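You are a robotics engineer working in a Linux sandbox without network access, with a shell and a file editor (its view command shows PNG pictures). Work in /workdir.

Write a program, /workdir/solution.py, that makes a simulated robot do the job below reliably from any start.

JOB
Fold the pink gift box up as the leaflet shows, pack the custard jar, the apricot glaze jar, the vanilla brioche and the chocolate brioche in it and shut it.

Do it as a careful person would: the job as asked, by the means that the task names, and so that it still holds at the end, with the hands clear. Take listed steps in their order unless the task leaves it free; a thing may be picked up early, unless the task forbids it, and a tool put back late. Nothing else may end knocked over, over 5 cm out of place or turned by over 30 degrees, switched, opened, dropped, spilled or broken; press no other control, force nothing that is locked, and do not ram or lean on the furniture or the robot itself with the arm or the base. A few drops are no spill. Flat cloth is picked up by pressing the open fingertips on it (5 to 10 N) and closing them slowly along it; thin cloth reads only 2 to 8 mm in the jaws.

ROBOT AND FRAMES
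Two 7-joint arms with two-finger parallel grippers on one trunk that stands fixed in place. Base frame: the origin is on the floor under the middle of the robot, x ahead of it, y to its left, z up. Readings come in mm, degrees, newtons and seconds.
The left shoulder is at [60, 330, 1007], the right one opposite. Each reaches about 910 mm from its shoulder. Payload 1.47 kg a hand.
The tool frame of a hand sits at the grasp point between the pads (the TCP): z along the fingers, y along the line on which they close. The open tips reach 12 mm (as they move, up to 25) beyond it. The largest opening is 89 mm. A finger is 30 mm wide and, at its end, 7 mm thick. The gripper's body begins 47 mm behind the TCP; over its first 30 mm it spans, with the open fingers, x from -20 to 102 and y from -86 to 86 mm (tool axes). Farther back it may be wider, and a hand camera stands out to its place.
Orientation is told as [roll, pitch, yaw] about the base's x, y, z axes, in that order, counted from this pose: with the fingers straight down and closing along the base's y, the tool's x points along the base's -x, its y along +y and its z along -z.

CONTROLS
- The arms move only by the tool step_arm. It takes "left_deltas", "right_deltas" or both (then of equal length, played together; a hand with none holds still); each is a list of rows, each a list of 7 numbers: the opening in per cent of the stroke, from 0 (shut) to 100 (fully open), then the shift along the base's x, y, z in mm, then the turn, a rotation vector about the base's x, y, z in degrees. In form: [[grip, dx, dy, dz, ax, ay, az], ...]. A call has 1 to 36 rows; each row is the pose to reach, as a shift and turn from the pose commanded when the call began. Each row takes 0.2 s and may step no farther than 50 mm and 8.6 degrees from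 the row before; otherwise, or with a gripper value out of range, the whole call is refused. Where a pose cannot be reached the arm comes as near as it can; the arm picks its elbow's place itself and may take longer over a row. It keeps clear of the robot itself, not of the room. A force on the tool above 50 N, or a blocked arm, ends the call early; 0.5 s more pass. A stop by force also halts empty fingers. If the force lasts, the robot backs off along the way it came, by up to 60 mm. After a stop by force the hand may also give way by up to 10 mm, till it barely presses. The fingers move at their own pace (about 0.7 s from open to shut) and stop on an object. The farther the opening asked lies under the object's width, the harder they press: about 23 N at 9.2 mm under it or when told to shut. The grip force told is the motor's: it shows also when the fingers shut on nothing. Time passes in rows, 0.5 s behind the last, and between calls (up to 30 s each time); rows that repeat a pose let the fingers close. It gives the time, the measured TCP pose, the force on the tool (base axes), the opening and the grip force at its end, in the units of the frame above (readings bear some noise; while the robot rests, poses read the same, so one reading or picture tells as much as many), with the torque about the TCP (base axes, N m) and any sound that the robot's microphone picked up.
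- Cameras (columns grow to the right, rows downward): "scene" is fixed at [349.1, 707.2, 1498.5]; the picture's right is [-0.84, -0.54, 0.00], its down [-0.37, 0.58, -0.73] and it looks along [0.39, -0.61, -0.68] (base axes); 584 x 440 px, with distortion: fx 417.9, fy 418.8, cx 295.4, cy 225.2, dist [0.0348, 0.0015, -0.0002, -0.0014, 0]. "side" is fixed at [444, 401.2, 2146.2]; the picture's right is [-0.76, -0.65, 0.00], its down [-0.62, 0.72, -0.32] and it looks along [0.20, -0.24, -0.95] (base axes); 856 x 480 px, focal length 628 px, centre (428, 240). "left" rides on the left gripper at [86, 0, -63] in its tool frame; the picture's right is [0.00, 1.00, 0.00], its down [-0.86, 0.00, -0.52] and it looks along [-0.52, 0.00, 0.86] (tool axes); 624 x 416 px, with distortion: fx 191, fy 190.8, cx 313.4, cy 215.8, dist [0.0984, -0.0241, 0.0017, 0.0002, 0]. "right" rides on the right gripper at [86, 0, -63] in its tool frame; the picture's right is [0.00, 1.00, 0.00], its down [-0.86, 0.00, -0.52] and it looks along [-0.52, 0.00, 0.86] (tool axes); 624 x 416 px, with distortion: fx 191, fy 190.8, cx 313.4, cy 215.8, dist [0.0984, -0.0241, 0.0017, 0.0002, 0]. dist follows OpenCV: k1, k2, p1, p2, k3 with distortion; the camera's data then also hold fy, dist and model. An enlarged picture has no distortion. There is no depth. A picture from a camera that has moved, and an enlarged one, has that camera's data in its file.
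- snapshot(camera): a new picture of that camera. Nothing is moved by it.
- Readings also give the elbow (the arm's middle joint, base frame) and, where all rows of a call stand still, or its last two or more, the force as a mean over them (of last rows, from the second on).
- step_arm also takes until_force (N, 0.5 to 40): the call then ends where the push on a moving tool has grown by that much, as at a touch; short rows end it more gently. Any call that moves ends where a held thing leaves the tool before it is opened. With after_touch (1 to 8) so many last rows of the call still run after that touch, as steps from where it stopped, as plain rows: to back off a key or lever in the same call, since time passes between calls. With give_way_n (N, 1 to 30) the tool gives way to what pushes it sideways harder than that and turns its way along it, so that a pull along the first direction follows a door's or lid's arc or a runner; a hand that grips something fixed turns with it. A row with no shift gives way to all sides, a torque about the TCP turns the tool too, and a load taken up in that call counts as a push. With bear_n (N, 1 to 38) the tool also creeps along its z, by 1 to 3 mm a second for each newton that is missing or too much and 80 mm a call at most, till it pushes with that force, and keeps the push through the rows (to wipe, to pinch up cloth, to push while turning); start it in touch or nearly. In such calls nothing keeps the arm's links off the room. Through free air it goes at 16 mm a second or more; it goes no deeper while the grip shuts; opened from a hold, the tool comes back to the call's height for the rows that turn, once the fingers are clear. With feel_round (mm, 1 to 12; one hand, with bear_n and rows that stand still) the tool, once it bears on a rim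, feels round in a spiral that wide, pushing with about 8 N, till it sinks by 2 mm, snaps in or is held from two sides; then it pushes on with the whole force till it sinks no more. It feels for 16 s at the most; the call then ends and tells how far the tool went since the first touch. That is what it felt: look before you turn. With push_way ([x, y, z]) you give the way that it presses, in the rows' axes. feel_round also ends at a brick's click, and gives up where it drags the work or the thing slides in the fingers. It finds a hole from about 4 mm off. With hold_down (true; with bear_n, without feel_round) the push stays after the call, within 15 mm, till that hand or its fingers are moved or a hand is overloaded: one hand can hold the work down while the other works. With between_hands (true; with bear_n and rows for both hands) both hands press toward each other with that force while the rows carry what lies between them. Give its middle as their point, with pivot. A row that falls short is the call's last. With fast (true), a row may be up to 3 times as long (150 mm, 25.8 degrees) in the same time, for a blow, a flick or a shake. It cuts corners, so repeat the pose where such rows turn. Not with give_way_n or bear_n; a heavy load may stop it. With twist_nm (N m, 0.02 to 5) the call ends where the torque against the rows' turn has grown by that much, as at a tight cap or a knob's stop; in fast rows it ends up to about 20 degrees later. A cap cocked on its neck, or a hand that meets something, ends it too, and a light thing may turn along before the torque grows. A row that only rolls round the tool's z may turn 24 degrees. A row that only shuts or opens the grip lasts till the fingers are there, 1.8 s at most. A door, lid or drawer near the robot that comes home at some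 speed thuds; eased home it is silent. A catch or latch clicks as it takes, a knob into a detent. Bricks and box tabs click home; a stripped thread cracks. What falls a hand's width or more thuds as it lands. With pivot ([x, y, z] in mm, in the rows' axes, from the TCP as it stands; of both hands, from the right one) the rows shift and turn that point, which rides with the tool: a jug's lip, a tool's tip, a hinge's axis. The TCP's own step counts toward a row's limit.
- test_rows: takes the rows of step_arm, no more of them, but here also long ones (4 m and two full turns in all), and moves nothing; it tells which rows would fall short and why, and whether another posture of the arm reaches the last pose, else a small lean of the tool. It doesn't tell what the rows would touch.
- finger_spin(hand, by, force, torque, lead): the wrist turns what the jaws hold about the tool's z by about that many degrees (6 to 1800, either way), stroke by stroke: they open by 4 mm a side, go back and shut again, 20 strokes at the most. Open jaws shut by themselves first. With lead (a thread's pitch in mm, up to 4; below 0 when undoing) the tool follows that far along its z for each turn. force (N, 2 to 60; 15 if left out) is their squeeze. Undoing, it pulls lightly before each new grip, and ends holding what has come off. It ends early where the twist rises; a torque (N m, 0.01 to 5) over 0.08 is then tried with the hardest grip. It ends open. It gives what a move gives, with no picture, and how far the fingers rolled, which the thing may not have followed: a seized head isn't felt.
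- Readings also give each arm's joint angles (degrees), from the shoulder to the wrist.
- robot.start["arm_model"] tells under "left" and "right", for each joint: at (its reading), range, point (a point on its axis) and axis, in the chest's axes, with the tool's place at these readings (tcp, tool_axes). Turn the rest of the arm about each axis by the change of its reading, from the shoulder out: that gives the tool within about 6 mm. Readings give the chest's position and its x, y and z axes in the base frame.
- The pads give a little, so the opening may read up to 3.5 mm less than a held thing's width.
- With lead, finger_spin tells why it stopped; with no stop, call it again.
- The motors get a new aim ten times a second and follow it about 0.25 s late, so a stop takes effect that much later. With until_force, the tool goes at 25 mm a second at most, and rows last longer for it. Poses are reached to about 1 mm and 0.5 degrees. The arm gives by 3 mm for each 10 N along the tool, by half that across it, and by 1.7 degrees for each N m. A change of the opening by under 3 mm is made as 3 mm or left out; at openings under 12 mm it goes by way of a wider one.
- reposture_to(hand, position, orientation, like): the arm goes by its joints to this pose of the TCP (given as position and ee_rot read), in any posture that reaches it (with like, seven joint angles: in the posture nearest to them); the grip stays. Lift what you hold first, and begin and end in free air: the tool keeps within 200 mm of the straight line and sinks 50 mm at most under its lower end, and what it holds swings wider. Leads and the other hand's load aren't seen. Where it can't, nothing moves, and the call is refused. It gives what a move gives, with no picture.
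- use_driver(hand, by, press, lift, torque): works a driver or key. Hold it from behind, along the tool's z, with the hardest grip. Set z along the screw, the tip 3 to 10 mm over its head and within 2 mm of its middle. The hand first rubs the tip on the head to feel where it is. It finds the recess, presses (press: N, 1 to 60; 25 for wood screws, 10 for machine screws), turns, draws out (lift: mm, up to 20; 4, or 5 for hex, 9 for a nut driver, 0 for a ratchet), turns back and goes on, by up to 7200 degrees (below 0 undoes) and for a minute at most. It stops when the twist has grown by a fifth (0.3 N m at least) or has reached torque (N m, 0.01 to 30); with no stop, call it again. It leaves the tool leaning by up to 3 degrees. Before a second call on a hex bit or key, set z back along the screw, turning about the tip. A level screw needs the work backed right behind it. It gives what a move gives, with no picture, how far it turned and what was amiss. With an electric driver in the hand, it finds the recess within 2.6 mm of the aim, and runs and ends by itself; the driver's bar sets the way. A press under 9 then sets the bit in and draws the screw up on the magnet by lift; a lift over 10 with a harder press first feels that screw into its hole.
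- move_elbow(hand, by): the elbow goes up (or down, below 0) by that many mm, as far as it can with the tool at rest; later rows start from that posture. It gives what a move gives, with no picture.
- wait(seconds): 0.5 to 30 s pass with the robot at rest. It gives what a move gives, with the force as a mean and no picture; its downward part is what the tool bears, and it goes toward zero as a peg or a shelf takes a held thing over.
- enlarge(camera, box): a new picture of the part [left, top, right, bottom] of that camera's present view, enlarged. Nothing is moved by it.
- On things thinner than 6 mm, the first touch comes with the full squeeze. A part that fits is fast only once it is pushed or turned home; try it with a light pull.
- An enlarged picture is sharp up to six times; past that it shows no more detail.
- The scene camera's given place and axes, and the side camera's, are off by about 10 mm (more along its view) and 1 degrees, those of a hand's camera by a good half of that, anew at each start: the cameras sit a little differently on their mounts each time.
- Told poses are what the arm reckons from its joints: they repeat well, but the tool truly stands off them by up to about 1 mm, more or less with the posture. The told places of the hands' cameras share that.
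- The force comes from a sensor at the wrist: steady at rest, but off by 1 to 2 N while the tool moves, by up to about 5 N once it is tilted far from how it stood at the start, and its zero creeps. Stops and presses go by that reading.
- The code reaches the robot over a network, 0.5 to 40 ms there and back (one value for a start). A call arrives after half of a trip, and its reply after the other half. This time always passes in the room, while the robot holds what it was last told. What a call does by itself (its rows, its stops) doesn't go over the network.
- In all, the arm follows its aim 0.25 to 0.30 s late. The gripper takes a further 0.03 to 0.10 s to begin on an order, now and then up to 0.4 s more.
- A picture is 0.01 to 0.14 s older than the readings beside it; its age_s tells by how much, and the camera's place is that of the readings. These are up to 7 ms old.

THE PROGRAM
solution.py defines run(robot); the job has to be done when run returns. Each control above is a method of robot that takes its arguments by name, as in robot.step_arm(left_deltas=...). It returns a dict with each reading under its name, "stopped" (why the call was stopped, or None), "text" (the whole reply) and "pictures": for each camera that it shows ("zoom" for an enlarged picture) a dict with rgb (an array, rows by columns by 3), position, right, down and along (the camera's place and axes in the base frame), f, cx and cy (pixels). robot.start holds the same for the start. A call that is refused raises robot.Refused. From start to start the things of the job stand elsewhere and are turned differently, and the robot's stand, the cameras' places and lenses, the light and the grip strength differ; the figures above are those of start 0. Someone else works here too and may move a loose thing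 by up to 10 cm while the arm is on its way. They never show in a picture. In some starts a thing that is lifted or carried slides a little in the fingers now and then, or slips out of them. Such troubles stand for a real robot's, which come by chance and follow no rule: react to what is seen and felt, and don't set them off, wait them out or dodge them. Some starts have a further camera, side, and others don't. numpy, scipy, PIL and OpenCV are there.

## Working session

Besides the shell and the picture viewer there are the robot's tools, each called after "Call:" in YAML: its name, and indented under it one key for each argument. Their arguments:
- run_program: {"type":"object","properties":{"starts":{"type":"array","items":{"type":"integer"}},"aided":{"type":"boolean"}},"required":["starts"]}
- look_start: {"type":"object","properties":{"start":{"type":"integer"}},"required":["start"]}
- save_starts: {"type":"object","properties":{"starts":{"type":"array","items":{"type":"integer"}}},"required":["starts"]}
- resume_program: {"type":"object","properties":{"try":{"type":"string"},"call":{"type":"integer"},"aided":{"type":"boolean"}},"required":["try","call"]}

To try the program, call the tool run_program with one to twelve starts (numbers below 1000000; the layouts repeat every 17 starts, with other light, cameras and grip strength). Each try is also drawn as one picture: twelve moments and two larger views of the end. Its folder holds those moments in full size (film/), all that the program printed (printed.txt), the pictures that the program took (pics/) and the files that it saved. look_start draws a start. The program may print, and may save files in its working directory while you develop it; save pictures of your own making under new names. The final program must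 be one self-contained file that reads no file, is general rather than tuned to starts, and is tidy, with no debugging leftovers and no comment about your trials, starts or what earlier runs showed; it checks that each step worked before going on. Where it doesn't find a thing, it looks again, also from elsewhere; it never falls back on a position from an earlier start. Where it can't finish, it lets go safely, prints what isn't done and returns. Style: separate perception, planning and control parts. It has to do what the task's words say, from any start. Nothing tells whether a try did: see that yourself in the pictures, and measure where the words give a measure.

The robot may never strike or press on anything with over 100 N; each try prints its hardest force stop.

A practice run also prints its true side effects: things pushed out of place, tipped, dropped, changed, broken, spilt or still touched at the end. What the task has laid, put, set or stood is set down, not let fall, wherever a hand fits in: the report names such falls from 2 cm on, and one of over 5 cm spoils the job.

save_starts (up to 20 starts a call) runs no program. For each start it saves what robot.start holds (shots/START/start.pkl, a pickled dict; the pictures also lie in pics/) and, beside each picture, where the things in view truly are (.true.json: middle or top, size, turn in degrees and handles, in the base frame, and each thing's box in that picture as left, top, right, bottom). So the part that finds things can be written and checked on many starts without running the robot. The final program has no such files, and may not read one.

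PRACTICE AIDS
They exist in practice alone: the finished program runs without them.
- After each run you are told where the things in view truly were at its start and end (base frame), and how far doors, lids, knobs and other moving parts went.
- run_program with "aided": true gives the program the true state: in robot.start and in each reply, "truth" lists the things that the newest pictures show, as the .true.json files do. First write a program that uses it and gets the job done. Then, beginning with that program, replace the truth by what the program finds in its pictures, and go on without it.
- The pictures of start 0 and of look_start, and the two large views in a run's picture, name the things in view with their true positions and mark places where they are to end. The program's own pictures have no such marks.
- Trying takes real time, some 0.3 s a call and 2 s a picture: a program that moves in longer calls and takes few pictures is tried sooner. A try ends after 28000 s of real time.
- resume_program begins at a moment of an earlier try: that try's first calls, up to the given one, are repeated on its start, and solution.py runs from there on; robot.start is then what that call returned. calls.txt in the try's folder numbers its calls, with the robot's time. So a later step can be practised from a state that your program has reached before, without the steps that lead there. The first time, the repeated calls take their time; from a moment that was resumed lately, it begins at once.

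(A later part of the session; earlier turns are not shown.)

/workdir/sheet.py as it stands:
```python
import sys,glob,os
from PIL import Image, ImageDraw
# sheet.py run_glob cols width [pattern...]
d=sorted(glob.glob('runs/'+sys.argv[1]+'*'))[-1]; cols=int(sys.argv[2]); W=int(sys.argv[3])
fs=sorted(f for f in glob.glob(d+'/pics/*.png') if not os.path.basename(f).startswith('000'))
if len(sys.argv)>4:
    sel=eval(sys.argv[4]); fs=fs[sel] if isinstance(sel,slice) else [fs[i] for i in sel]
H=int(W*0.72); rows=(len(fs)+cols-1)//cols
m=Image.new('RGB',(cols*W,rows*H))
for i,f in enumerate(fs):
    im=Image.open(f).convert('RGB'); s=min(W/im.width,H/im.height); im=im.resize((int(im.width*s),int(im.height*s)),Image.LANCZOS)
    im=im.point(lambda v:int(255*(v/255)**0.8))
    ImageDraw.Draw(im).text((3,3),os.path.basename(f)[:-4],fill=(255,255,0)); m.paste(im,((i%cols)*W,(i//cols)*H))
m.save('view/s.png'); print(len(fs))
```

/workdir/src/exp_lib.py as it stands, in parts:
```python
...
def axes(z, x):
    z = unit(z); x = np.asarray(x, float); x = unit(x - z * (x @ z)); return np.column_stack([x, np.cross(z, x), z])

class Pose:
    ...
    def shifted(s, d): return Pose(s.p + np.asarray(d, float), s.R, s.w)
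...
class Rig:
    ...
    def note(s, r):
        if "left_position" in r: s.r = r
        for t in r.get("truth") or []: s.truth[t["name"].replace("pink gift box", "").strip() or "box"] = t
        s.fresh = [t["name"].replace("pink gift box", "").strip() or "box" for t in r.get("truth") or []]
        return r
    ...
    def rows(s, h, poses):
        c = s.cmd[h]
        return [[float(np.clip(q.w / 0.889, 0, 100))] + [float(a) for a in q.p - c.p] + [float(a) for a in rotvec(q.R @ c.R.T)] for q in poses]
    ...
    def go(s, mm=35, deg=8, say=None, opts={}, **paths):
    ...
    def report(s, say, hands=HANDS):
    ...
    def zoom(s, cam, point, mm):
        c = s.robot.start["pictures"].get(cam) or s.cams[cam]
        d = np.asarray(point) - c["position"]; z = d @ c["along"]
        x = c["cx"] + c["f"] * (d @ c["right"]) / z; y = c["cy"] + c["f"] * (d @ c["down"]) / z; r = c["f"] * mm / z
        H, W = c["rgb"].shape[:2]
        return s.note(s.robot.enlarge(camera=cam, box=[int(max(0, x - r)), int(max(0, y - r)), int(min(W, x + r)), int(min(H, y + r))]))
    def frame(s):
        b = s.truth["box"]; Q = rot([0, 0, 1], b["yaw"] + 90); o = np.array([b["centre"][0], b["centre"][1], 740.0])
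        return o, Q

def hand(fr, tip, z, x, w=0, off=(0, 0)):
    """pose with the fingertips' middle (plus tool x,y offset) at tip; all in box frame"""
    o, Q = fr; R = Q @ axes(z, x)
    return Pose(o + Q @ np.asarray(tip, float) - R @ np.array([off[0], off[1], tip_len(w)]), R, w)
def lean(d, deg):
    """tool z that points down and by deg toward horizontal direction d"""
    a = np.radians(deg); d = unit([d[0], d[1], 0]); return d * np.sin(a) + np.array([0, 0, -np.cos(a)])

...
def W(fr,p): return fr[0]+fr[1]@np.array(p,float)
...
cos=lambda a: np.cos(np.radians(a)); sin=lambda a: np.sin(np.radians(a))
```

Call:
run_program:
  starts: [0]
  aided: true

```text
start 0: the program ran to its end; ended at 112 s after 34 calls; force stops 0; side effects: giftbox is still touched; picture: runs/006_start0/film.png
truly, at the start (base frame, mm): pink gift box middle [562.0, 131.0, 741.0], turned -84.0 degrees; custard jar middle [673.0, -223.0, 774.0], turned -175.0 degrees; pink gift box inside top [566.0, 132.0, 743.0], turned -84.0 degrees; apricot glaze jar middle [771.0, -304.0, 774.0], turned -175.0 degrees; vanilla brioche middle [762.0, -215.0, 774.0], turned 5.0 degrees; chocolate brioche middle [681.0, -313.0, 774.0], turned 5.0 degrees; pink gift box front wall middle [463.0, 121.0, 741.0], turned to 0.0 degrees (shut 90.0, open 0.0); pink gift box right front ear middle [477.0, -7.0, 741.0], turned to 0.0 degrees (shut 90.0, open 0.0); pink gift box left front ear middle [451.0, 249.0, 741.0], turned to -0.0 degrees (shut 90.0, open 0.0); pink gift box right outer wall middle [576.0, -7.0, 741.0], turned to 0.0 degrees (shut 90.0, open 0.0); pink gift box left outer wall middle [548.0, 270.0, 741.0], turned to 0.0 degrees (shut 90.0, open 0.0);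 pink gift box right wall top middle [580.0, -46.0, 741.0], turned to 0.0 degrees (shut 90.0, open 0.0); pink gift box back wall middle [661.0, 141.0, 741.0], turned to -0.0 degrees (shut 90.0, open 0.0); pink gift box left wall top middle [544.0, 308.0, 741.0], turned to 0.0 degrees (shut 90.0, open 0.0); pink gift box right inner wall middle [584.0, -84.0, 741.0], turned to 0.0 degrees (shut 90.0, open 0.0); pink gift box right back ear middle [673.0, 13.0, 741.0], turned to 0.0 degrees (shut 90.0, open 0.0)
truly, at the end (base frame, mm): pink gift box middle [581.0, 133.0, 741.0], turned -92.0 degrees; custard jar middle [673.0, -223.0, 774.0], turned -175.0 degrees; pink gift box inside top [585.0, 132.0, 743.0], turned -92.0 degrees; apricot glaze jar middle [771.0, -304.0, 774.0], turned -175.0 degrees; vanilla brioche middle [762.0, -215.0, 774.0], turned 5.0 degrees; chocolate brioche middle [681.0, -313.0, 774.0], turned 5.0 degrees; pink gift box right outer wall middle [576.0, -6.0, 741.0], turned to 0.0 degrees (shut 90.0, open 0.0); pink gift box right back ear middle [674.0, 0.0, 742.0], turned to 0.0 degrees (shut 90.0, open 0.0); pink gift box front wall middle [482.0, 137.0, 742.0], turned to 0.9 degrees (shut 90.0, open 0.0); pink gift box left front ear middle [488.0, 265.0, 742.0], turned to -0.0 degrees (shut 90.0, open 0.0); pink gift box back wall middle [681.0, 129.0, 741.0], turned to 0.0 degrees (shut 90.0, open 0.0); pink gift box right wall top middle [574.0, -45.0, 741.0], turned to -0.0 degrees (shut 90.0, open 0.0); pink gift box right front ear middle [478.0, 8.0, 742.0], turned to 0.0 degrees (shut 90.0, open 0.0); pink gift box right inner wall middle [573.0, -83.0, 741.0], turned to 0.0 degrees (shut 90.0, open 0.0); pink gift box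 left outer wall middle [587.0, 271.0, 742.0], turned to 0.0 degrees (shut 90.0, open 0.0); pink gift box right lid wing middle [774.0, 6.0, 742.0], turned to 0.0 degrees (shut 90.0, open 0.0)
truly, parts that move: pink gift box front wall turns from 90 (shut) to 0 (open) degrees: 0 at the start, 0 to 1.3 on the way, 0.9 at the end; pink gift box right front ear turns from 90 (shut) to 0 (open) degrees: 0 at the start, 0 to 0 on the way, 0 at the end; pink gift box left front ear turns from 90 (shut) to 0 (open) degrees: -0 at the start, -0 to -0 on the way, -0 at the end; pink gift box right outer wall turns from 90 (shut) to 0 (open) degrees: 0 at the start, 0 to 0 on the way, 0 at the end; pink gift box left outer wall turns from 90 (shut) to 0 (open) degrees: 0 at the start, 0 to 0 on the way, 0 at the end; pink gift box right wall top turns from 90 (shut) to 0 (open) degrees: 0 at the start, 0 to 0 on the way, -0 at the end; pink gift box back wall turns from 90 (shut) to 0 (open) degrees: -0 at the start, -0 to -0 on the way, 0 at the end; pink gift box left wall top turns from 90 (shut) to 0 (open) degrees: 0 at the start, 0 to 0 on the way, -0 at the end
above #5 lF(0.1,-0.1,0.1) rF(0.1,0.5,0.2) | 562,131,741 y-84 t0 
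near #6 lF(-0.4,0.0,0.0) rF(-0.3,-0.1,-0.3) | 562,131,741 y-84 t0 
press #7 lF(-0.3,0.1,0.1) rF(-2.1,-1.4,8.8) e(0.8,0.4,6.0) | 563,132,741 y-84 t0 
fold20 #10 lF(-0.3,-0.0,0.0) rF(2.2,-1.2,7.1) | 582,132,741 y-92 t0 
  hold #11 lF(-0.2,-0.0,0.0) rF(2.1,-1.3,7.3) | 582,132,741 y-92 t0 
  back #12 lF(0.0,-0.1,0.1) rF(1.8,-1.3,7.4) | 582,132,741 y-92 t0 
  rest #13 lF(0.0,0.0,0.0) rF(1.9,-1.3,7.3) | 582,132,741 y-92 t0 
fold45 #14 lF(-0.3,0.2,0.0) rF(1.6,-1.4,7.4) | 582,132,741 y-92 t0 
  hold #15 lF(-0.1,0.1,-0.1) rF(1.8,-1.4,7.4) | 582,132,741 y-92 t0 
  back #16 lF(-0.6,-0.1,0.0) rF(1.6,-1.4,7.5) | 582,132,741 y-92 t0 
  rest #17 lF(-0.4,-0.1,0.3) rF(1.6,-1.5,7.3) | 582,132,741 y-92 t0 
fold70 #18 lF(-0.1,-0.0,-0.1) rF(1.6,-1.5,7.5) | 581,132,741 y-92 t0 
  hold #19 lF(0.0,0.0,-0.1) rF(1.6,-1.5,7.4) | 581,132,741 y-92 t0 
  back #20 lF(-0.1,0.1,0.0) rF(1.7,-1.3,7.4) | 581,132,741 y-92 t0 
  rest #21 lF(0.1,0.1,0.0) rF(1.4,-1.4,7.4) | 581,132,741 y-92 t0 
fold90 #22 lF(0.1,-0.2,-0.2) rF(1.4,-1.5,7.7) | 581,132,741 y-92 t0 
  hold #23 lF(-0.3,-0.0,-0.2) rF(1.4,-1.6,7.5) | 581,132,741 y-92 t0 
  back #24 lF(-0.3,0.1,-0.1) rF(1.4,-1.5,7.6) | 581,132,741 y-92 t0 
  rest #25 lF(-0.2,-0.0,0.0) rF(1.5,-1.5,7.5) | 581,132,741 y-92 t0 
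fold110 #26 lF(-0.3,0.3,0.0) rF(1.5,-1.3,7.4) | 581,132,741 y-92 t0 
  hold #27 lF(-0.5,0.1,0.2) rF(1.4,-1.5,7.5) | 581,132,741 y-92 t0 
  back #28 lF(-0.1,0.2,0.0) rF(1.2,-1.5,7.5) | 581,132,741 y-92 t0 
  rest #29 lF(-0.1,0.1,0.0) rF(1.4,-1.5,7.5) | 581,132,741 y-92 t0 
fold130 #30 lF(-0.2,0.1,0.0) rF(1.0,-1.5,7.6) | 581,132,741 y-92 t0 
  hold #31 lF(-0.2,-0.1,-0.1) rF(1.3,-1.4,7.5) | 581,132,741 y-92 t0 
  back #32 lF(-0.2,-0.2,-0.4) rF(0.7,-1.8,7.9) | 581,132,741 y-92 t0 
  rest #33 lF(-0.1,-0.0,0.1) rF(1.2,-1.4,7.5) | 581,132,741 y-92 t0 
  rest30 #35 lF(0.0,-0.1,0.0) rF(1.0,-1.5,7.6) | 581,133,741 y-92 t0
```

```bash
cd /workdir; head -c 1800 $(ls -d runs/* | tail -1)/printed.txt
```

```text
above #5 lF(0.1,-0.1,0.1) rF(0.1,0.5,0.2) | 562,131,741 y-84 t0 
near #6 lF(-0.4,0.0,0.0) rF(-0.3,-0.1,-0.3) | 562,131,741 y-84 t0 
press #7 lF(-0.3,0.1,0.1) rF(-2.1,-1.4,8.8) e(0.8,0.4,6.0) | 563,132,741 y-84 t0 
fold20 #10 lF(-0.3,-0.0,0.0) rF(2.2,-1.2,7.1) | 582,132,741 y-92 t0 
  hold #11 lF(-0.2,-0.0,0.0) rF(2.1,-1.3,7.3) | 582,132,741 y-92 t0 
  back #12 lF(0.0,-0.1,0.1) rF(1.8,-1.3,7.4) | 582,132,741 y-92 t0 
  rest #13 lF(0.0,0.0,0.0) rF(1.9,-1.3,7.3) | 582,132,741 y-92 t0 
fold45 #14 lF(-0.3,0.2,0.0) rF(1.6,-1.4,7.4) | 582,132,741 y-92 t0 
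  hold #15 lF(-0.1,0.1,-0.1) rF(1.8,-1.4,7.4) | 582,132,741 y-92 t0 
  back #16 lF(-0.6,-0.1,0.0) rF(1.6,-1.4,7.5) | 582,132,741 y-92 t0 
  rest #17 lF(-0.4,-0.1,0.3) rF(1.6,-1.5,7.3) | 582,132,741 y-92 t0 
fold70 #18 lF(-0.1,-0.0,-0.1) rF(1.6,-1.5,7.5) | 581,132,741 y-92 t0 
  hold #19 lF(0.0,0.0,-0.1) rF(1.6,-1.5,7.4) | 581,132,741 y-92 t0 
  back #20 lF(-0.1,0.1,0.0) rF(1.7,-1.3,7.4) | 581,132,741 y-92 t0 
  rest #21 lF(0.1,0.1,0.0) rF(1.4,-1.4,7.4) | 581,132,741 y-92 t0 
fold90 #22 lF(0.1,-0.2,-0.2) rF(1.4,-1.5,7.7) | 581,132,741 y-92 t0 
  hold #23 lF(-0.3,-0.0,-0.2) rF(1.4,-1.6,7.5) | 581,132,741 y-92 t0 
  back #24 lF(-0.3,0.1,-0.1) rF(1.4,-1.5,7.6) | 581,132,741 y-92 t0 
  rest #25 lF(-0.2,-0.0,0.0) rF(1.5,-1.5,7.5) | 581,132,741 y-92 t0 
fold110 #26 lF(-0.3,0.3,0.0) rF(1.5,-1.3,7.4) | 581,132,741 y-92 t0 
  hold #27 lF(-0.5,0.1,0.2) rF(1.4,-1.5,7.5) | 581,132,741 y-92 t0 
  back #28 lF(-0.1,0.2,0.0) rF(1.2,-1.5,7.5) | 581,132,741 y-92 t0 
  rest #29 lF(-0.1,0.1,0.0) rF(1.4,-1.5,7.5) | 581,132,741 y-92 t0 
fold130 #30 lF(-0.2,0.1,0.0) rF(1.0,-1.5,7.6) | 581,132,741 y-92 t0 
  hold #31 lF(-0.2,-0.1,-0.1) rF(1.3,-1.4,7.5) | 581,132,741 y-92 t0 
  back #32 lF(-0.2,-0.2,-0.4) rF(0.7,-1.8,7.9) | 581,132,741 y-92 t0 
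  rest
```

```bash
cd /workdir; cat > /tmp/e3.py <<'E'
def run(robot):
    g = Rig(robot); fr = g.frame()
    Rh = lambda z: hand(fr,[45,-20,z],lean([-1,0],25),[1,0,0],88.9)
    def Lh(u,z,l=0,v=35):
        zz=lean([1,0],l)
        q=hand(fr,[u,v,z],zz,[0,1,0]); 
        return q
    g.go(left=Lh(-160,150)); g.go(right=Rh(100))
    g.go(left=Lh(-150,10),right=Rh(15))
    g.go(right=Rh(2),mm=3,say="press")
    g.zoom("scene",W(fr,[-60,0,30]),200)
    def edge(a,l,pre,s=2):   # finger's leading face through the edge
        E=np.array([-64-(70-pre)*cos(a),1.5+(70-pre)*sin(a)]); zz=np.array([sin(l),-cos(l)]); n=np.array([cos(l),sin(l)])
        p=E+s*zz-6*n; return Lh(p[0],p[1],l)
    g.go(left=edge(0,0,-4,1.5),mm=5); g.go(left=edge(0,0,3,1.5),mm=2,say="pre")
    for a,l in ((4,5),(10,12),(20,20),(35,25)):
        g.go(left=edge(a,l,3),mm=3,say=f"lift{a}")
    g.zoom("scene",W(fr,[-60,0,30]),200)
    def at(a,r=55): 
        l=25; n=np.array([cos(l),sin(l)]); p=np.array([-64-r*cos(a)-1.5*sin(a),1.5+r*sin(a)-1.5*cos(a)])-6*n
        return Lh(p[0],p[1],l)
    g.go(left=edge(50,25,3,6),mm=3,say="lift50")
    for top in (70,90,110,130):
        g.go(left=[at(a) for a in np.arange(65,top+1,5)],say=f"fold{top}")
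        g.go(left=[at(a) for a in np.arange(top,64,-5)]+[edge(50,25,0,15),edge(30,25,0,15)],say="  back")
        g.note(robot.wait(seconds=3)); g.report("  rest",[])
        g.go(left=edge(50,25,0,15))
    g.zoom("scene",W(fr,[-60,0,30]),200)
    g.note(robot.wait(seconds=30)); g.report("  rest30",[])
E
cat src/exp_lib.py /tmp/e3.py > solution.py
```

```text
(no output)
```

Call:
run_program:
  starts: [0]
  aided: true

```text
start 0: the program ran to its end; ended at 93 s after 33 calls; force stops 0; side effects: none; picture: runs/007_start0/film.png
truly, at the start (base frame, mm): pink gift box middle [562.0, 131.0, 741.0], turned -84.0 degrees; custard jar middle [673.0, -223.0, 774.0], turned -175.0 degrees; pink gift box inside top [566.0, 132.0, 743.0], turned -84.0 degrees; apricot glaze jar middle [771.0, -304.0, 774.0], turned -175.0 degrees; vanilla brioche middle [762.0, -215.0, 774.0], turned 5.0 degrees; chocolate brioche middle [681.0, -313.0, 774.0], turned 5.0 degrees; pink gift box front wall middle [463.0, 121.0, 741.0], turned to 0.0 degrees (shut 90.0, open 0.0); pink gift box right front ear middle [477.0, -7.0, 741.0], turned to 0.0 degrees (shut 90.0, open 0.0); pink gift box left front ear middle [451.0, 249.0, 741.0], turned to -0.0 degrees (shut 90.0, open 0.0); pink gift box right outer wall middle [576.0, -7.0, 741.0], turned to 0.0 degrees (shut 90.0, open 0.0); pink gift box left outer wall middle [548.0, 270.0, 741.0], turned to 0.0 degrees (shut 90.0, open 0.0); pink gift box right wall top middle [580.0, -46.0, 741.0], turned to 0.0 degrees (shut 90.0, open 0.0); pink gift box back wall middle [661.0, 141.0, 741.0], turned to -0.0 degrees (shut 90.0, open 0.0); pink gift box left wall top middle [544.0, 308.0, 741.0],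 turned to 0.0 degrees (shut 90.0, open 0.0); pink gift box right inner wall middle [584.0, -84.0, 741.0], turned to 0.0 degrees (shut 90.0, open 0.0); pink gift box right back ear middle [673.0, 13.0, 741.0], turned to 0.0 degrees (shut 90.0, open 0.0)
truly, at the end (base frame, mm): pink gift box middle [566.0, 131.0, 742.0], turned -84.0 degrees; custard jar middle [673.0, -223.0, 774.0], turned -175.0 degrees; pink gift box inside top [570.0, 132.0, 743.0], turned -84.0 degrees; apricot glaze jar middle [771.0, -304.0, 774.0], turned -175.0 degrees; vanilla brioche middle [762.0, -215.0, 774.0], turned 5.0 degrees; chocolate brioche middle [681.0, -313.0, 774.0], turned 5.0 degrees; pink gift box front wall middle [467.0, 121.0, 742.0], turned to -0.5 degrees (shut 90.0, open 0.0); pink gift box right outer wall middle [580.0, -7.0, 742.0], turned to -0.0 degrees (shut 90.0, open 0.0); pink gift box right wall top middle [584.0, -45.0, 742.0], turned to -0.0 degrees (shut 90.0, open 0.0); pink gift box right front ear middle [481.0, -7.0, 742.0], turned to 0.0 degrees (shut 90.0, open 0.0); pink gift box left front ear middle [455.0, 250.0, 742.0], turned to 0.0 degrees (shut 90.0, open 0.0); pink gift box right back ear middle [677.0, 13.0, 742.0], turned to -0.0 degrees (shut 90.0, open 0.0); pink gift box right inner wall middle [588.0, -84.0, 742.0], turned to -0.0 degrees (shut 90.0, open 0.0); pink gift box back wall middle [665.0, 142.0, 742.0], turned to 0.1 degrees (shut 90.0, open 0.0); pink gift box left outer wall middle [552.0, 270.0, 742.0], turned to 0.0 degrees (shut 90.0, open 0.0); pink gift box left wall top middle [548.0, 308.0, 742.0], turned to -0.0 degrees (shut 90.0, open 0.0)
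truly, parts that move: pink gift box front wall turns from 90 (shut) to 0 (open) degrees: 0 at the start, -1.5 to 0 on the way, -0.5 at the end; pink gift box right front ear turns from 90 (shut) to 0 (open) degrees: 0 at the start, 0 to 0 on the way, 0 at the end; pink gift box left front ear turns from 90 (shut) to 0 (open) degrees: -0 at the start, -0 to -0 on the way, 0 at the end; pink gift box right outer wall turns from 90 (shut) to 0 (open) degrees: 0 at the start, 0 to 0 on the way, -0 at the end; pink gift box left outer wall turns from 90 (shut) to 0 (open) degrees: 0 at the start, 0 to 0 on the way, 0 at the end; pink gift box right wall top turns from 90 (shut) to 0 (open) degrees: 0 at the start, 0 to 0 on the way, -0 at the end; pink gift box back wall turns from 90 (shut) to 0 (open) degrees: -0 at the start, -0 to 0.1 on the way, 0.1 at the end; pink gift box left wall top turns from 90 (shut) to 0 (open) degrees: 0 at the start, 0 to 0 on the way, -0 at the end
   ! right hand out of reach, approached as far as the arm can: row 1 (row 1: the arm is stretched; short by 18.0 mm and 6.0 degrees)
press #7 lF(0.0,0.0,0.3) rF(-0.1,-0.1,0.0) e(-53.7,-69.5,45.3) | 562,131,741 y-84 t0 
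pre #10 lF(-0.5,-0.1,1.9) rF(-0.0,-0.2,0.0) | 566,131,742 y-84 t0 
lift4 #11 lF(-0.2,-0.2,0.2) rF(-0.1,-0.1,0.0) | 566,131,742 y-84 t0 
lift10 #12 lF(-0.0,-0.2,0.4) rF(-0.0,-0.3,0.0) | 566,131,742 y-84 t0 
lift20 #13 lF(0.2,-0.0,0.0) rF(-0.0,-0.1,-0.2) | 566,131,742 y-84 t0 
lift35 #14 lF(0.0,0.0,0.2) rF(-0.2,-0.2,-0.1) | 566,131,742 y-84 t0 
lift50 #16 lF(-0.3,-0.2,0.2) rF(-0.0,-0.3,-0.1) | 566,131,742 y-84 t0 
fold70 #17 lF(-0.1,-0.1,0.4) rF(-0.1,-0.2,-0.1) | 566,131,742 y-84 t0 
  back #18 lF(0.0,0.1,0.1) rF(-0.1,-0.1,-0.1) | 566,131,742 y-84 t0 
  rest #19 lF(0.0,0.0,0.0) rF(-0.1,-0.1,-0.1) | 566,131,742 y-84 t0 
fold90 #21 lF(0.0,0.0,0.2) rF(-0.1,-0.2,-0.1) | 566,131,742 y-84 t0 
  back #22 lF(-0.1,0.0,0.3) rF(-0.1,-0.2,-0.1) | 566,131,742 y-84 t0 
  rest #23 lF(-0.0,-0.1,0.4) rF(-0.2,-0.2,-0.1) | 566,131,742 y-84 t0 
fold110 #25 lF(0.2,-0.1,0.3) rF(-0.2,-0.2,0.0) | 566,131,742 y-84 t0 
  back #26 lF(-0.1,0.0,0.3) rF(-0.1,-0.3,0.0) | 566,131,742 y-84 t0 
  rest #27 lF(-0.2,-0.1,0.4) rF(-0.2,-0.3,0.0) | 566,131,742 y-84 t0 
fold130 #29 lF(0.1,-0.1,0.1) rF(-0.1,-0.3,0.0) | 566,131,742 y-84 t0 
  back #30 lF(-0.0,-0.1,0.3) rF(-0.1,-0.2,0.0) | 566,131,742 y-84 t0 
  rest #31 lF(0.1,-0.1,0.3) rF(-0.0,-0.3,-0.1) | 566,131,742 y-84 t0 
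  rest30 #34 lF(-0.2,-0.2,0.1) rF(-0.2,-0.2,-0.1) | 566,131,742 y-84 t0
```

```bash
cd /workdir
cat > /tmp/e4.py <<'E'
def run(robot):
    g = Rig(robot); fr = g.frame()
    L = Pose([480, 130, 900], axes([0,0,-1],[0,1,0]), 30)
    g.go(left=L)
    Rr = Pose([480, -15, 880], axes([0,1,-0.3],[0,0,1]), 88.9)
    g.go(right=Rr.shifted([0,-100,80])); g.go(right=Rr,say="R")
    def shot(p,mm):
        c=robot.snapshot(camera="right")["pictures"]["right"]
        d = np.asarray(p) - c["position"]; z = d @ c["along"]
        x = c["cx"] + c["f"] * (d @ c["right"]) / z; y = c["cy"] + c["f"] * (d @ c["down"]) / z; r = c["f"] * mm / z
        robot.enlarge(camera="right", box=[int(x-r*1.5),int(y-r),int(x+r*1.5),int(y+r)])
    for dz in (0,50):
        g.go(left=L.shifted([0,0,dz]),say="L"); shot(L.p+[0,0,dz+5],45)
    L2=Pose([480, 130, 950], axes([0,0,-1],[1,0,0]), 30)
    g.go(left=L2,say="L"); shot(L2.p+[0,0,5],45)
    # how close may the hands come?
    g.go(right=Pose([450,-60,950],axes([0,0,-1],[0,-1,0]),0),left=Pose([450,160,950],axes([0,0,-1],[0,1,0]),0))
    for name,xl,xr,l in (("cams out",[0,1,0],[0,-1,0],0),("cams out",[0,1,0],[0,-1,0],20),("cams fwd",[1,0,0],[1,0,0],0),("cams fwd",[1,0,0],[1,0,0],20),("cams fwd",[1,0,0],[1,0,0],35)):
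        A=lambda y: Pose([450,50+y,950],axes(lean([0,-1],l),xl),0); B=lambda y: Pose([450,50-y,950],axes(lean([0,1],l),xr),0)
        g.go(left=A(110),right=B(110))
        ys=np.arange(105,4,-5)
        print(name,l,robot.test_rows(left_deltas=g.rows("left",[A(y) for y in ys]),right_deltas=g.rows("right",[B(y) for y in ys]))["text"][:330])
E
cat src/exp_lib.py /tmp/e4.py > solution.py
```

```text
(no output)
```

Call:
run_program:
  starts: [0]
  aided: true

```text
start 0: the program crashed; ended at 16 s after 10 calls; force stops 0; side effects: none; picture: runs/008_start0/film.png
truly, at the start (base frame, mm): pink gift box middle [562.0, 131.0, 741.0], turned -84.0 degrees; custard jar middle [673.0, -223.0, 774.0], turned -175.0 degrees; pink gift box inside top [566.0, 132.0, 743.0], turned -84.0 degrees; apricot glaze jar middle [771.0, -304.0, 774.0], turned -175.0 degrees; vanilla brioche middle [762.0, -215.0, 774.0], turned 5.0 degrees; chocolate brioche middle [681.0, -313.0, 774.0], turned 5.0 degrees; pink gift box front wall middle [463.0, 121.0, 741.0], turned to 0.0 degrees (shut 90.0, open 0.0); pink gift box right front ear middle [477.0, -7.0, 741.0], turned to 0.0 degrees (shut 90.0, open 0.0); pink gift box left front ear middle [451.0, 249.0, 741.0], turned to -0.0 degrees (shut 90.0, open 0.0); pink gift box right outer wall middle [576.0, -7.0, 741.0], turned to 0.0 degrees (shut 90.0, open 0.0); pink gift box left outer wall middle [548.0, 270.0, 741.0], turned to 0.0 degrees (shut 90.0, open 0.0); pink gift box right wall top middle [580.0, -46.0, 741.0], turned to 0.0 degrees (shut 90.0, open 0.0); pink gift box back wall middle [661.0, 141.0, 741.0], turned to -0.0 degrees (shut 90.0, open 0.0); pink gift box left wall top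 middle [544.0, 308.0, 741.0], turned to 0.0 degrees (shut 90.0, open 0.0); pink gift box right inner wall middle [584.0, -84.0, 741.0], turned to 0.0 degrees (shut 90.0, open 0.0); pink gift box right back ear middle [673.0, 13.0, 741.0], turned to 0.0 degrees (shut 90.0, open 0.0)
truly, at the end (base frame, mm): pink gift box middle [562.0, 131.0, 741.0], turned -84.0 degrees; custard jar middle [673.0, -223.0, 774.0], turned -175.0 degrees; pink gift box inside top [566.0, 132.0, 743.0], turned -84.0 degrees; apricot glaze jar middle [771.0, -304.0, 774.0], turned -175.0 degrees; vanilla brioche middle [762.0, -215.0, 774.0], turned 5.0 degrees; chocolate brioche middle [681.0, -313.0, 774.0], turned 5.0 degrees; pink gift box right front ear middle [477.0, -7.0, 741.0], turned to 0.0 degrees (shut 90.0, open 0.0); pink gift box right outer wall middle [576.0, -7.0, 741.0], turned to 0.0 degrees (shut 90.0, open 0.0); pink gift box right wall top middle [580.0, -46.0, 741.0], turned to 0.0 degrees (shut 90.0, open 0.0); pink gift box right inner wall middle [584.0, -84.0, 741.0], turned to 0.0 degrees (shut 90.0, open 0.0); pink gift box front wall middle [463.0, 121.0, 741.0], turned to 0.0 degrees (shut 90.0, open 0.0); pink gift box right back ear middle [673.0, 13.0, 741.0], turned to 0.0 degrees (shut 90.0, open 0.0); pink gift box left front ear middle [451.0, 249.0, 741.0], turned to -0.0 degrees (shut 90.0, open 0.0); pink gift box left outer wall middle [548.0, 270.0, 741.0], turned to 0.0 degrees (shut 90.0, open 0.0); pink gift box back wall middle [661.0, 141.0, 741.0], turned to -0.0 degrees (shut 90.0, open 0.0); pink gift box left wall top middle [544.0, 308.0, 741.0], turned to 0.0 degrees (shut 90.0, open 0.0)
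truly, parts that move: pink gift box front wall turns from 90 (shut) to 0 (open) degrees: 0 at the start, 0 to 0 on the way, 0 at the end; pink gift box right front ear turns from 90 (shut) to 0 (open) degrees: 0 at the start, 0 to 0 on the way, 0 at the end; pink gift box left front ear turns from 90 (shut) to 0 (open) degrees: -0 at the start, -0 to -0 on the way, -0 at the end; pink gift box right outer wall turns from 90 (shut) to 0 (open) degrees: 0 at the start, 0 to 0 on the way, 0 at the end; pink gift box left outer wall turns from 90 (shut) to 0 (open) degrees: 0 at the start, 0 to 0 on the way, 0 at the end; pink gift box right wall top turns from 90 (shut) to 0 (open) degrees: 0 at the start, 0 to 0 on the way, 0 at the end; pink gift box back wall turns from 90 (shut) to 0 (open) degrees: -0 at the start, -0 to -0 on the way, -0 at the end; pink gift box left wall top turns from 90 (shut) to 0 (open) degrees: 0 at the start, 0 to 0 on the way, 0 at the end
R #5 lF(0.2,-0.0,0.3) rF(-0.1,-0.1,-0.8) | 562,131,741 y-84 t0 
L #6 lF(0.1,0.1,0.2) rF(-0.1,0.1,-0.5) | 562,131,741 y-84 t0 
L #9 lF(0.0,0.1,-0.1) rF(-0.2,0.0,-0.5) | 562,131,741 y-84 t0 
Traceback (most recent call last):
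  File "solution.py", line 129, in run
    g.go(left=L.shifted([0,0,dz]),say="L"); shot(L.p+[0,0,dz+5],45)
                                            ~~~~^^^^^^^^^^^^^^^^^^^
  File "solution.py", line 127, in shot
    robot.enlarge(camera="right", box=[int(x-r*1.5),int(y-r),int(x+r*1.5),int(y+r)])
    ~~~~~~~~~~~~~^^^^^^^^^^^^^^^^^^^^^^^^^^^^^^^^^^^^^^^^^^^^^^^^^^^^^^^^^^^^^^^^^^^
Refused: -3 is not a number from 0 to 416
```

```bash
cd /workdir; python3 sheet.py 008 3 624 "[1,3,5]"
```

```text
Traceback (most recent call last):
  File "/workdir/sheet.py", line 7, in <module>
    sel=eval(sys.argv[4]); fs=fs[sel] if isinstance(sel,slice) else [fs[i] for i in sel]
                                                                     ~~^^^
IndexError: list index out of range
```

View /workdir/view/s.png

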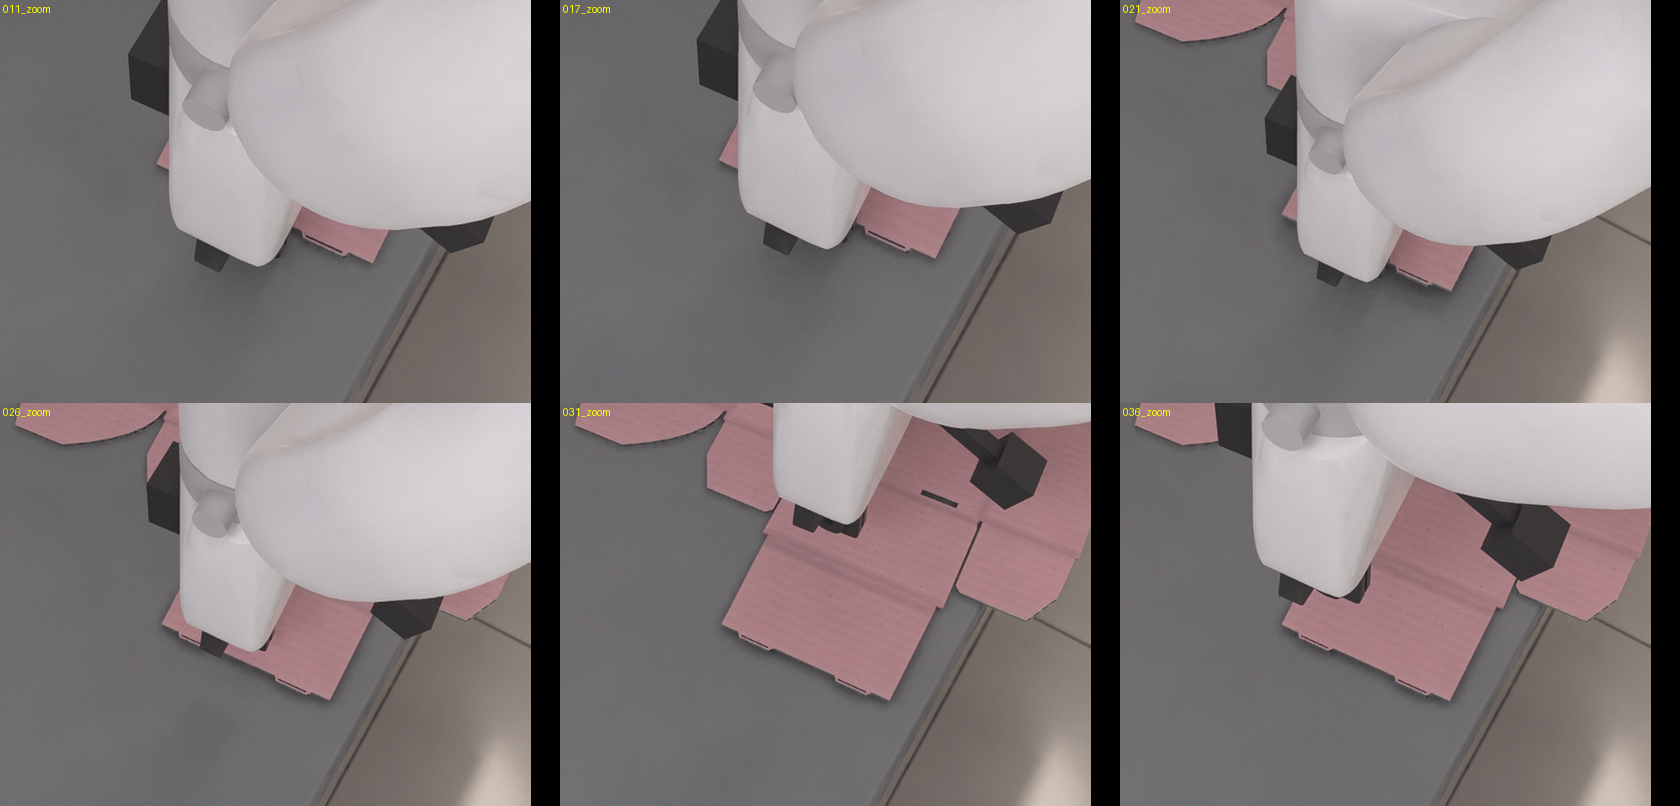

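```bash
cd /workdir; sed -i 's/box=\[int(x-r\*1.5),int(y-r),int(x+r\*1.5),int(y+r)\]/box=[int(x-r*1.5),max(0,int(y-r)),int(x+r*1.5),int(y+r)]/; s/for dz in (0,50)/for dz in (0,25)/; s/L2=Pose(\[480, 130, 950\]/L2=Pose([480, 130, 925]/' /tmp/e4.py; cat src/exp_lib.py /tmp/e4.py > solution.py
```

```text
(no output)
```

Call:
run_program:
  starts: [0]
  aided: true

```text
start 0: the program ran to its end; ended at 33 s after 25 calls; force stops 0; side effects: none; picture: runs/009_start0/film.png
truly, at the start (base frame, mm): pink gift box middle [562.0, 131.0, 741.0], turned -84.0 degrees; custard jar middle [673.0, -223.0, 774.0], turned -175.0 degrees; pink gift box inside top [566.0, 132.0, 743.0], turned -84.0 degrees; apricot glaze jar middle [771.0, -304.0, 774.0], turned -175.0 degrees; vanilla brioche middle [762.0, -215.0, 774.0], turned 5.0 degrees; chocolate brioche middle [681.0, -313.0, 774.0], turned 5.0 degrees; pink gift box front wall middle [463.0, 121.0, 741.0], turned to 0.0 degrees (shut 90.0, open 0.0); pink gift box right front ear middle [477.0, -7.0, 741.0], turned to 0.0 degrees (shut 90.0, open 0.0); pink gift box left front ear middle [451.0, 249.0, 741.0], turned to -0.0 degrees (shut 90.0, open 0.0); pink gift box right outer wall middle [576.0, -7.0, 741.0], turned to 0.0 degrees (shut 90.0, open 0.0); pink gift box left outer wall middle [548.0, 270.0, 741.0], turned to 0.0 degrees (shut 90.0, open 0.0); pink gift box right wall top middle [580.0, -46.0, 741.0], turned to 0.0 degrees (shut 90.0, open 0.0); pink gift box back wall middle [661.0, 141.0, 741.0], turned to -0.0 degrees (shut 90.0, open 0.0); pink gift box left wall top middle [544.0, 308.0, 741.0], turned to 0.0 degrees (shut 90.0, open 0.0); pink gift box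 right inner wall middle [584.0, -84.0, 741.0], turned to 0.0 degrees (shut 90.0, open 0.0); pink gift box right back ear middle [673.0, 13.0, 741.0], turned to 0.0 degrees (shut 90.0, open 0.0)
truly, at the end (base frame, mm): pink gift box middle [562.0, 131.0, 741.0], turned -84.0 degrees; custard jar middle [673.0, -223.0, 774.0], turned -175.0 degrees; pink gift box inside top [566.0, 132.0, 743.0], turned -84.0 degrees; apricot glaze jar middle [771.0, -304.0, 774.0], turned -175.0 degrees; vanilla brioche middle [762.0, -215.0, 774.0], turned 5.0 degrees; chocolate brioche middle [681.0, -313.0, 774.0], turned 5.0 degrees; pink gift box front wall middle [463.0, 121.0, 741.0], turned to 0.0 degrees (shut 90.0, open 0.0); pink gift box right front ear middle [477.0, -7.0, 741.0], turned to 0.0 degrees (shut 90.0, open 0.0); pink gift box left front ear middle [451.0, 249.0, 741.0], turned to -0.0 degrees (shut 90.0, open 0.0); pink gift box right wall top middle [580.0, -46.0, 741.0], turned to 0.0 degrees (shut 90.0, open 0.0); pink gift box right inner wall middle [584.0, -84.0, 741.0], turned to 0.0 degrees (shut 90.0, open 0.0); pink gift box right outer wall middle [576.0, -7.0, 741.0], turned to 0.0 degrees (shut 90.0, open 0.0); pink gift box left outer wall middle [548.0, 270.0, 741.0], turned to 0.0 degrees (shut 90.0, open 0.0); pink gift box left wall top middle [544.0, 308.0, 741.0], turned to 0.0 degrees (shut 90.0, open 0.0); pink gift box left inner wall middle [540.0, 346.0, 741.0], turned to 0.0 degrees (shut 90.0, open 0.0); pink gift box back wall middle [661.0, 141.0, 741.0], turned to -0.0 degrees (shut 90.0, open 0.0)
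truly, parts that move: pink gift box front wall turns from 90 (shut) to 0 (open) degrees: 0 at the start, 0 to 0 on the way, 0 at the end; pink gift box right front ear turns from 90 (shut) to 0 (open) degrees: 0 at the start, 0 to 0 on the way, 0 at the end; pink gift box left front ear turns from 90 (shut) to 0 (open) degrees: -0 at the start, -0 to -0 on the way, -0 at the end; pink gift box right outer wall turns from 90 (shut) to 0 (open) degrees: 0 at the start, 0 to 0 on the way, 0 at the end; pink gift box left outer wall turns from 90 (shut) to 0 (open) degrees: 0 at the start, 0 to 0 on the way, 0 at the end; pink gift box right wall top turns from 90 (shut) to 0 (open) degrees: 0 at the start, 0 to 0 on the way, 0 at the end; pink gift box back wall turns from 90 (shut) to 0 (open) degrees: -0 at the start, -0 to -0 on the way, -0 at the end; pink gift box left wall top turns from 90 (shut) to 0 (open) degrees: 0 at the start, 0 to 0 on the way, 0 at the end
R #5 lF(0.1,-0.1,0.2) rF(-0.2,-0.1,-0.5) | 562,131,741 y-84 t0 
L #6 lF(0.1,-0.2,0.3) rF(-0.2,-0.1,-0.6) | 562,131,741 y-84 t0 
L #9 lF(-0.2,0.0,0.1) rF(-0.2,-0.1,-0.6) | 562,131,741 y-84 t0 
L #12 lF(0.1,-0.0,0.2) rF(-0.1,-0.1,-0.6) | 562,131,741 y-84 t0 
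cams out 0 every row is in reach
cams out 20 every row is in reach
cams fwd 0 every row is in reach
cams fwd 20 every row is in reach
cams fwd 35 every row is in reach
```

```bash
cd /workdir; rm view/s.png; python3 sheet.py 009 2 624 "[3,5]"
```

```text
2
```

View /workdir/view/s.png

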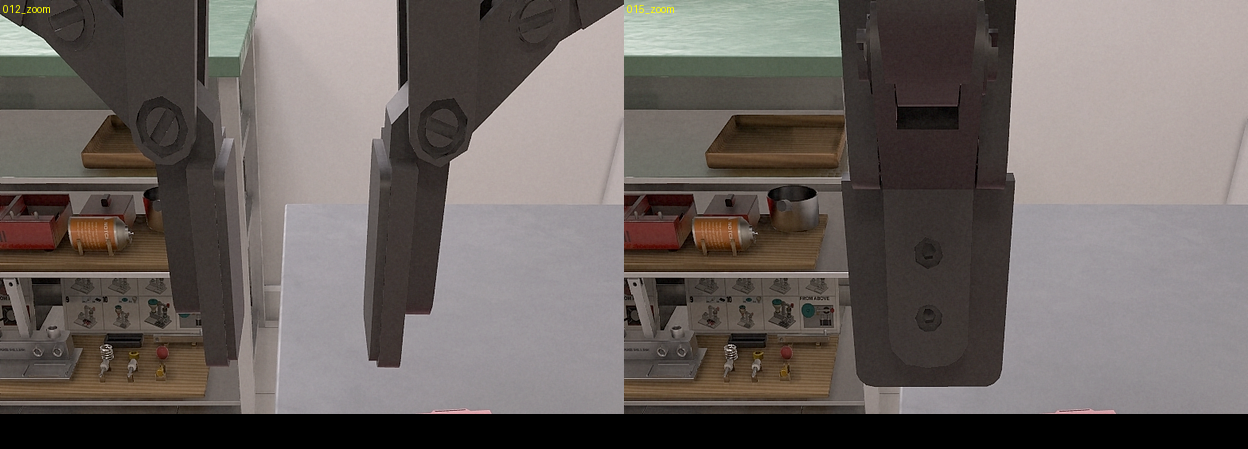

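```bash
cd /workdir
cat >> src/exp_lib.py <<'E'
UP=np.array([0,0,1.0])
def straddle(fr,H,d,xdir,a_in,z_in,tilt,w,side=0):
    """inner finger's pad tip at a_in inside hinge point H (outward direction d), tool tilted so the outer finger rises"""
    d=np.array([d[0],d[1],0.0]); y=d*cos(tilt)+UP*sin(tilt); z=-UP*cos(tilt)+d*sin(tilt)
    Pi=np.array([H[0],H[1],0.0])-d*a_in+UP*z_in
    return hand(fr,Pi+y*w/2,z,xdir,w)
def pinch(fr,H,d,xdir,ang,r,w,off=0):
    """jaws round a panel hinged at H standing at ang; fingertips r from the hinge"""
    d=np.array([d[0],d[1],0.0]); e=d*cos(ang)+UP*sin(ang); n=-d*sin(ang)+UP*cos(ang)
    return hand(fr,np.array([H[0],H[1],1.5])+e*r+n*off,-e,xdir,w)
E
cat > /tmp/e5.py <<'E'
def run(robot):
    g = Rig(robot); fr = g.frame()
    H=[-64,40]; d=[-1,0]; X=[0,1,0]
    S=lambda z,t,w,a=14: straddle(fr,H,d,X,a,z,t,w)
    g.go(left=S(80,-2,88.9)); g.go(left=S(8,-2,88.9))
    g.zoom("scene",W(fr,[-60,0,30]),200)
    g.go(left=S(0,-3,88.9),mm=2,say="press")
    g.go(left=[S(0,-3,80)]*2,say="close")
    for t,w in ((3,80),(10,80),(20,77),(30,74),(40,71)):
        g.go(left=S(0+6*sin(t),t,w),deg=3,say=f"tilt{t}")
    g.zoom("scene",W(fr,[-60,0,30]),150)
    g.go(left=[S(20,40,88.9,a=5)]*2,say="open")
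    g.go(left=S(100,0,88.9),say="away")
    g.note(robot.wait(seconds=3)); g.report("rest")
    fr=g.frame(); a=g.truth["front wall"]["now"]
    for top in (70,90,110,130,150):
        a=max(a,25)
        g.go(left=pinch(fr,H,d,X,a,100,25)); g.go(left=pinch(fr,H,d,X,a,45,25)); g.go(left=[pinch(fr,H,d,X,a,45,0)]*2,say="grip")
        g.go(left=[pinch(fr,H,d,X,b,45,0) for b in np.linspace(a,top,8)],say=f"fold{top}")
        print("   T",np.round(fr[1].T@g.r["left_ft_torque"],2))
        g.go(left=[pinch(fr,H,d,X,top,45,70)]*2+[pinch(fr,H,d,X,top,100,70)],say="  rel")
        g.note(robot.wait(seconds=3)); g.report("  rest",[]); fr=g.frame(); a=g.truth["front wall"]["now"]
    g.note(robot.wait(seconds=30)); g.report("  rest30",[])
E
cat src/exp_lib.py /tmp/e5.py > solution.py
```

```text
(no output)
```

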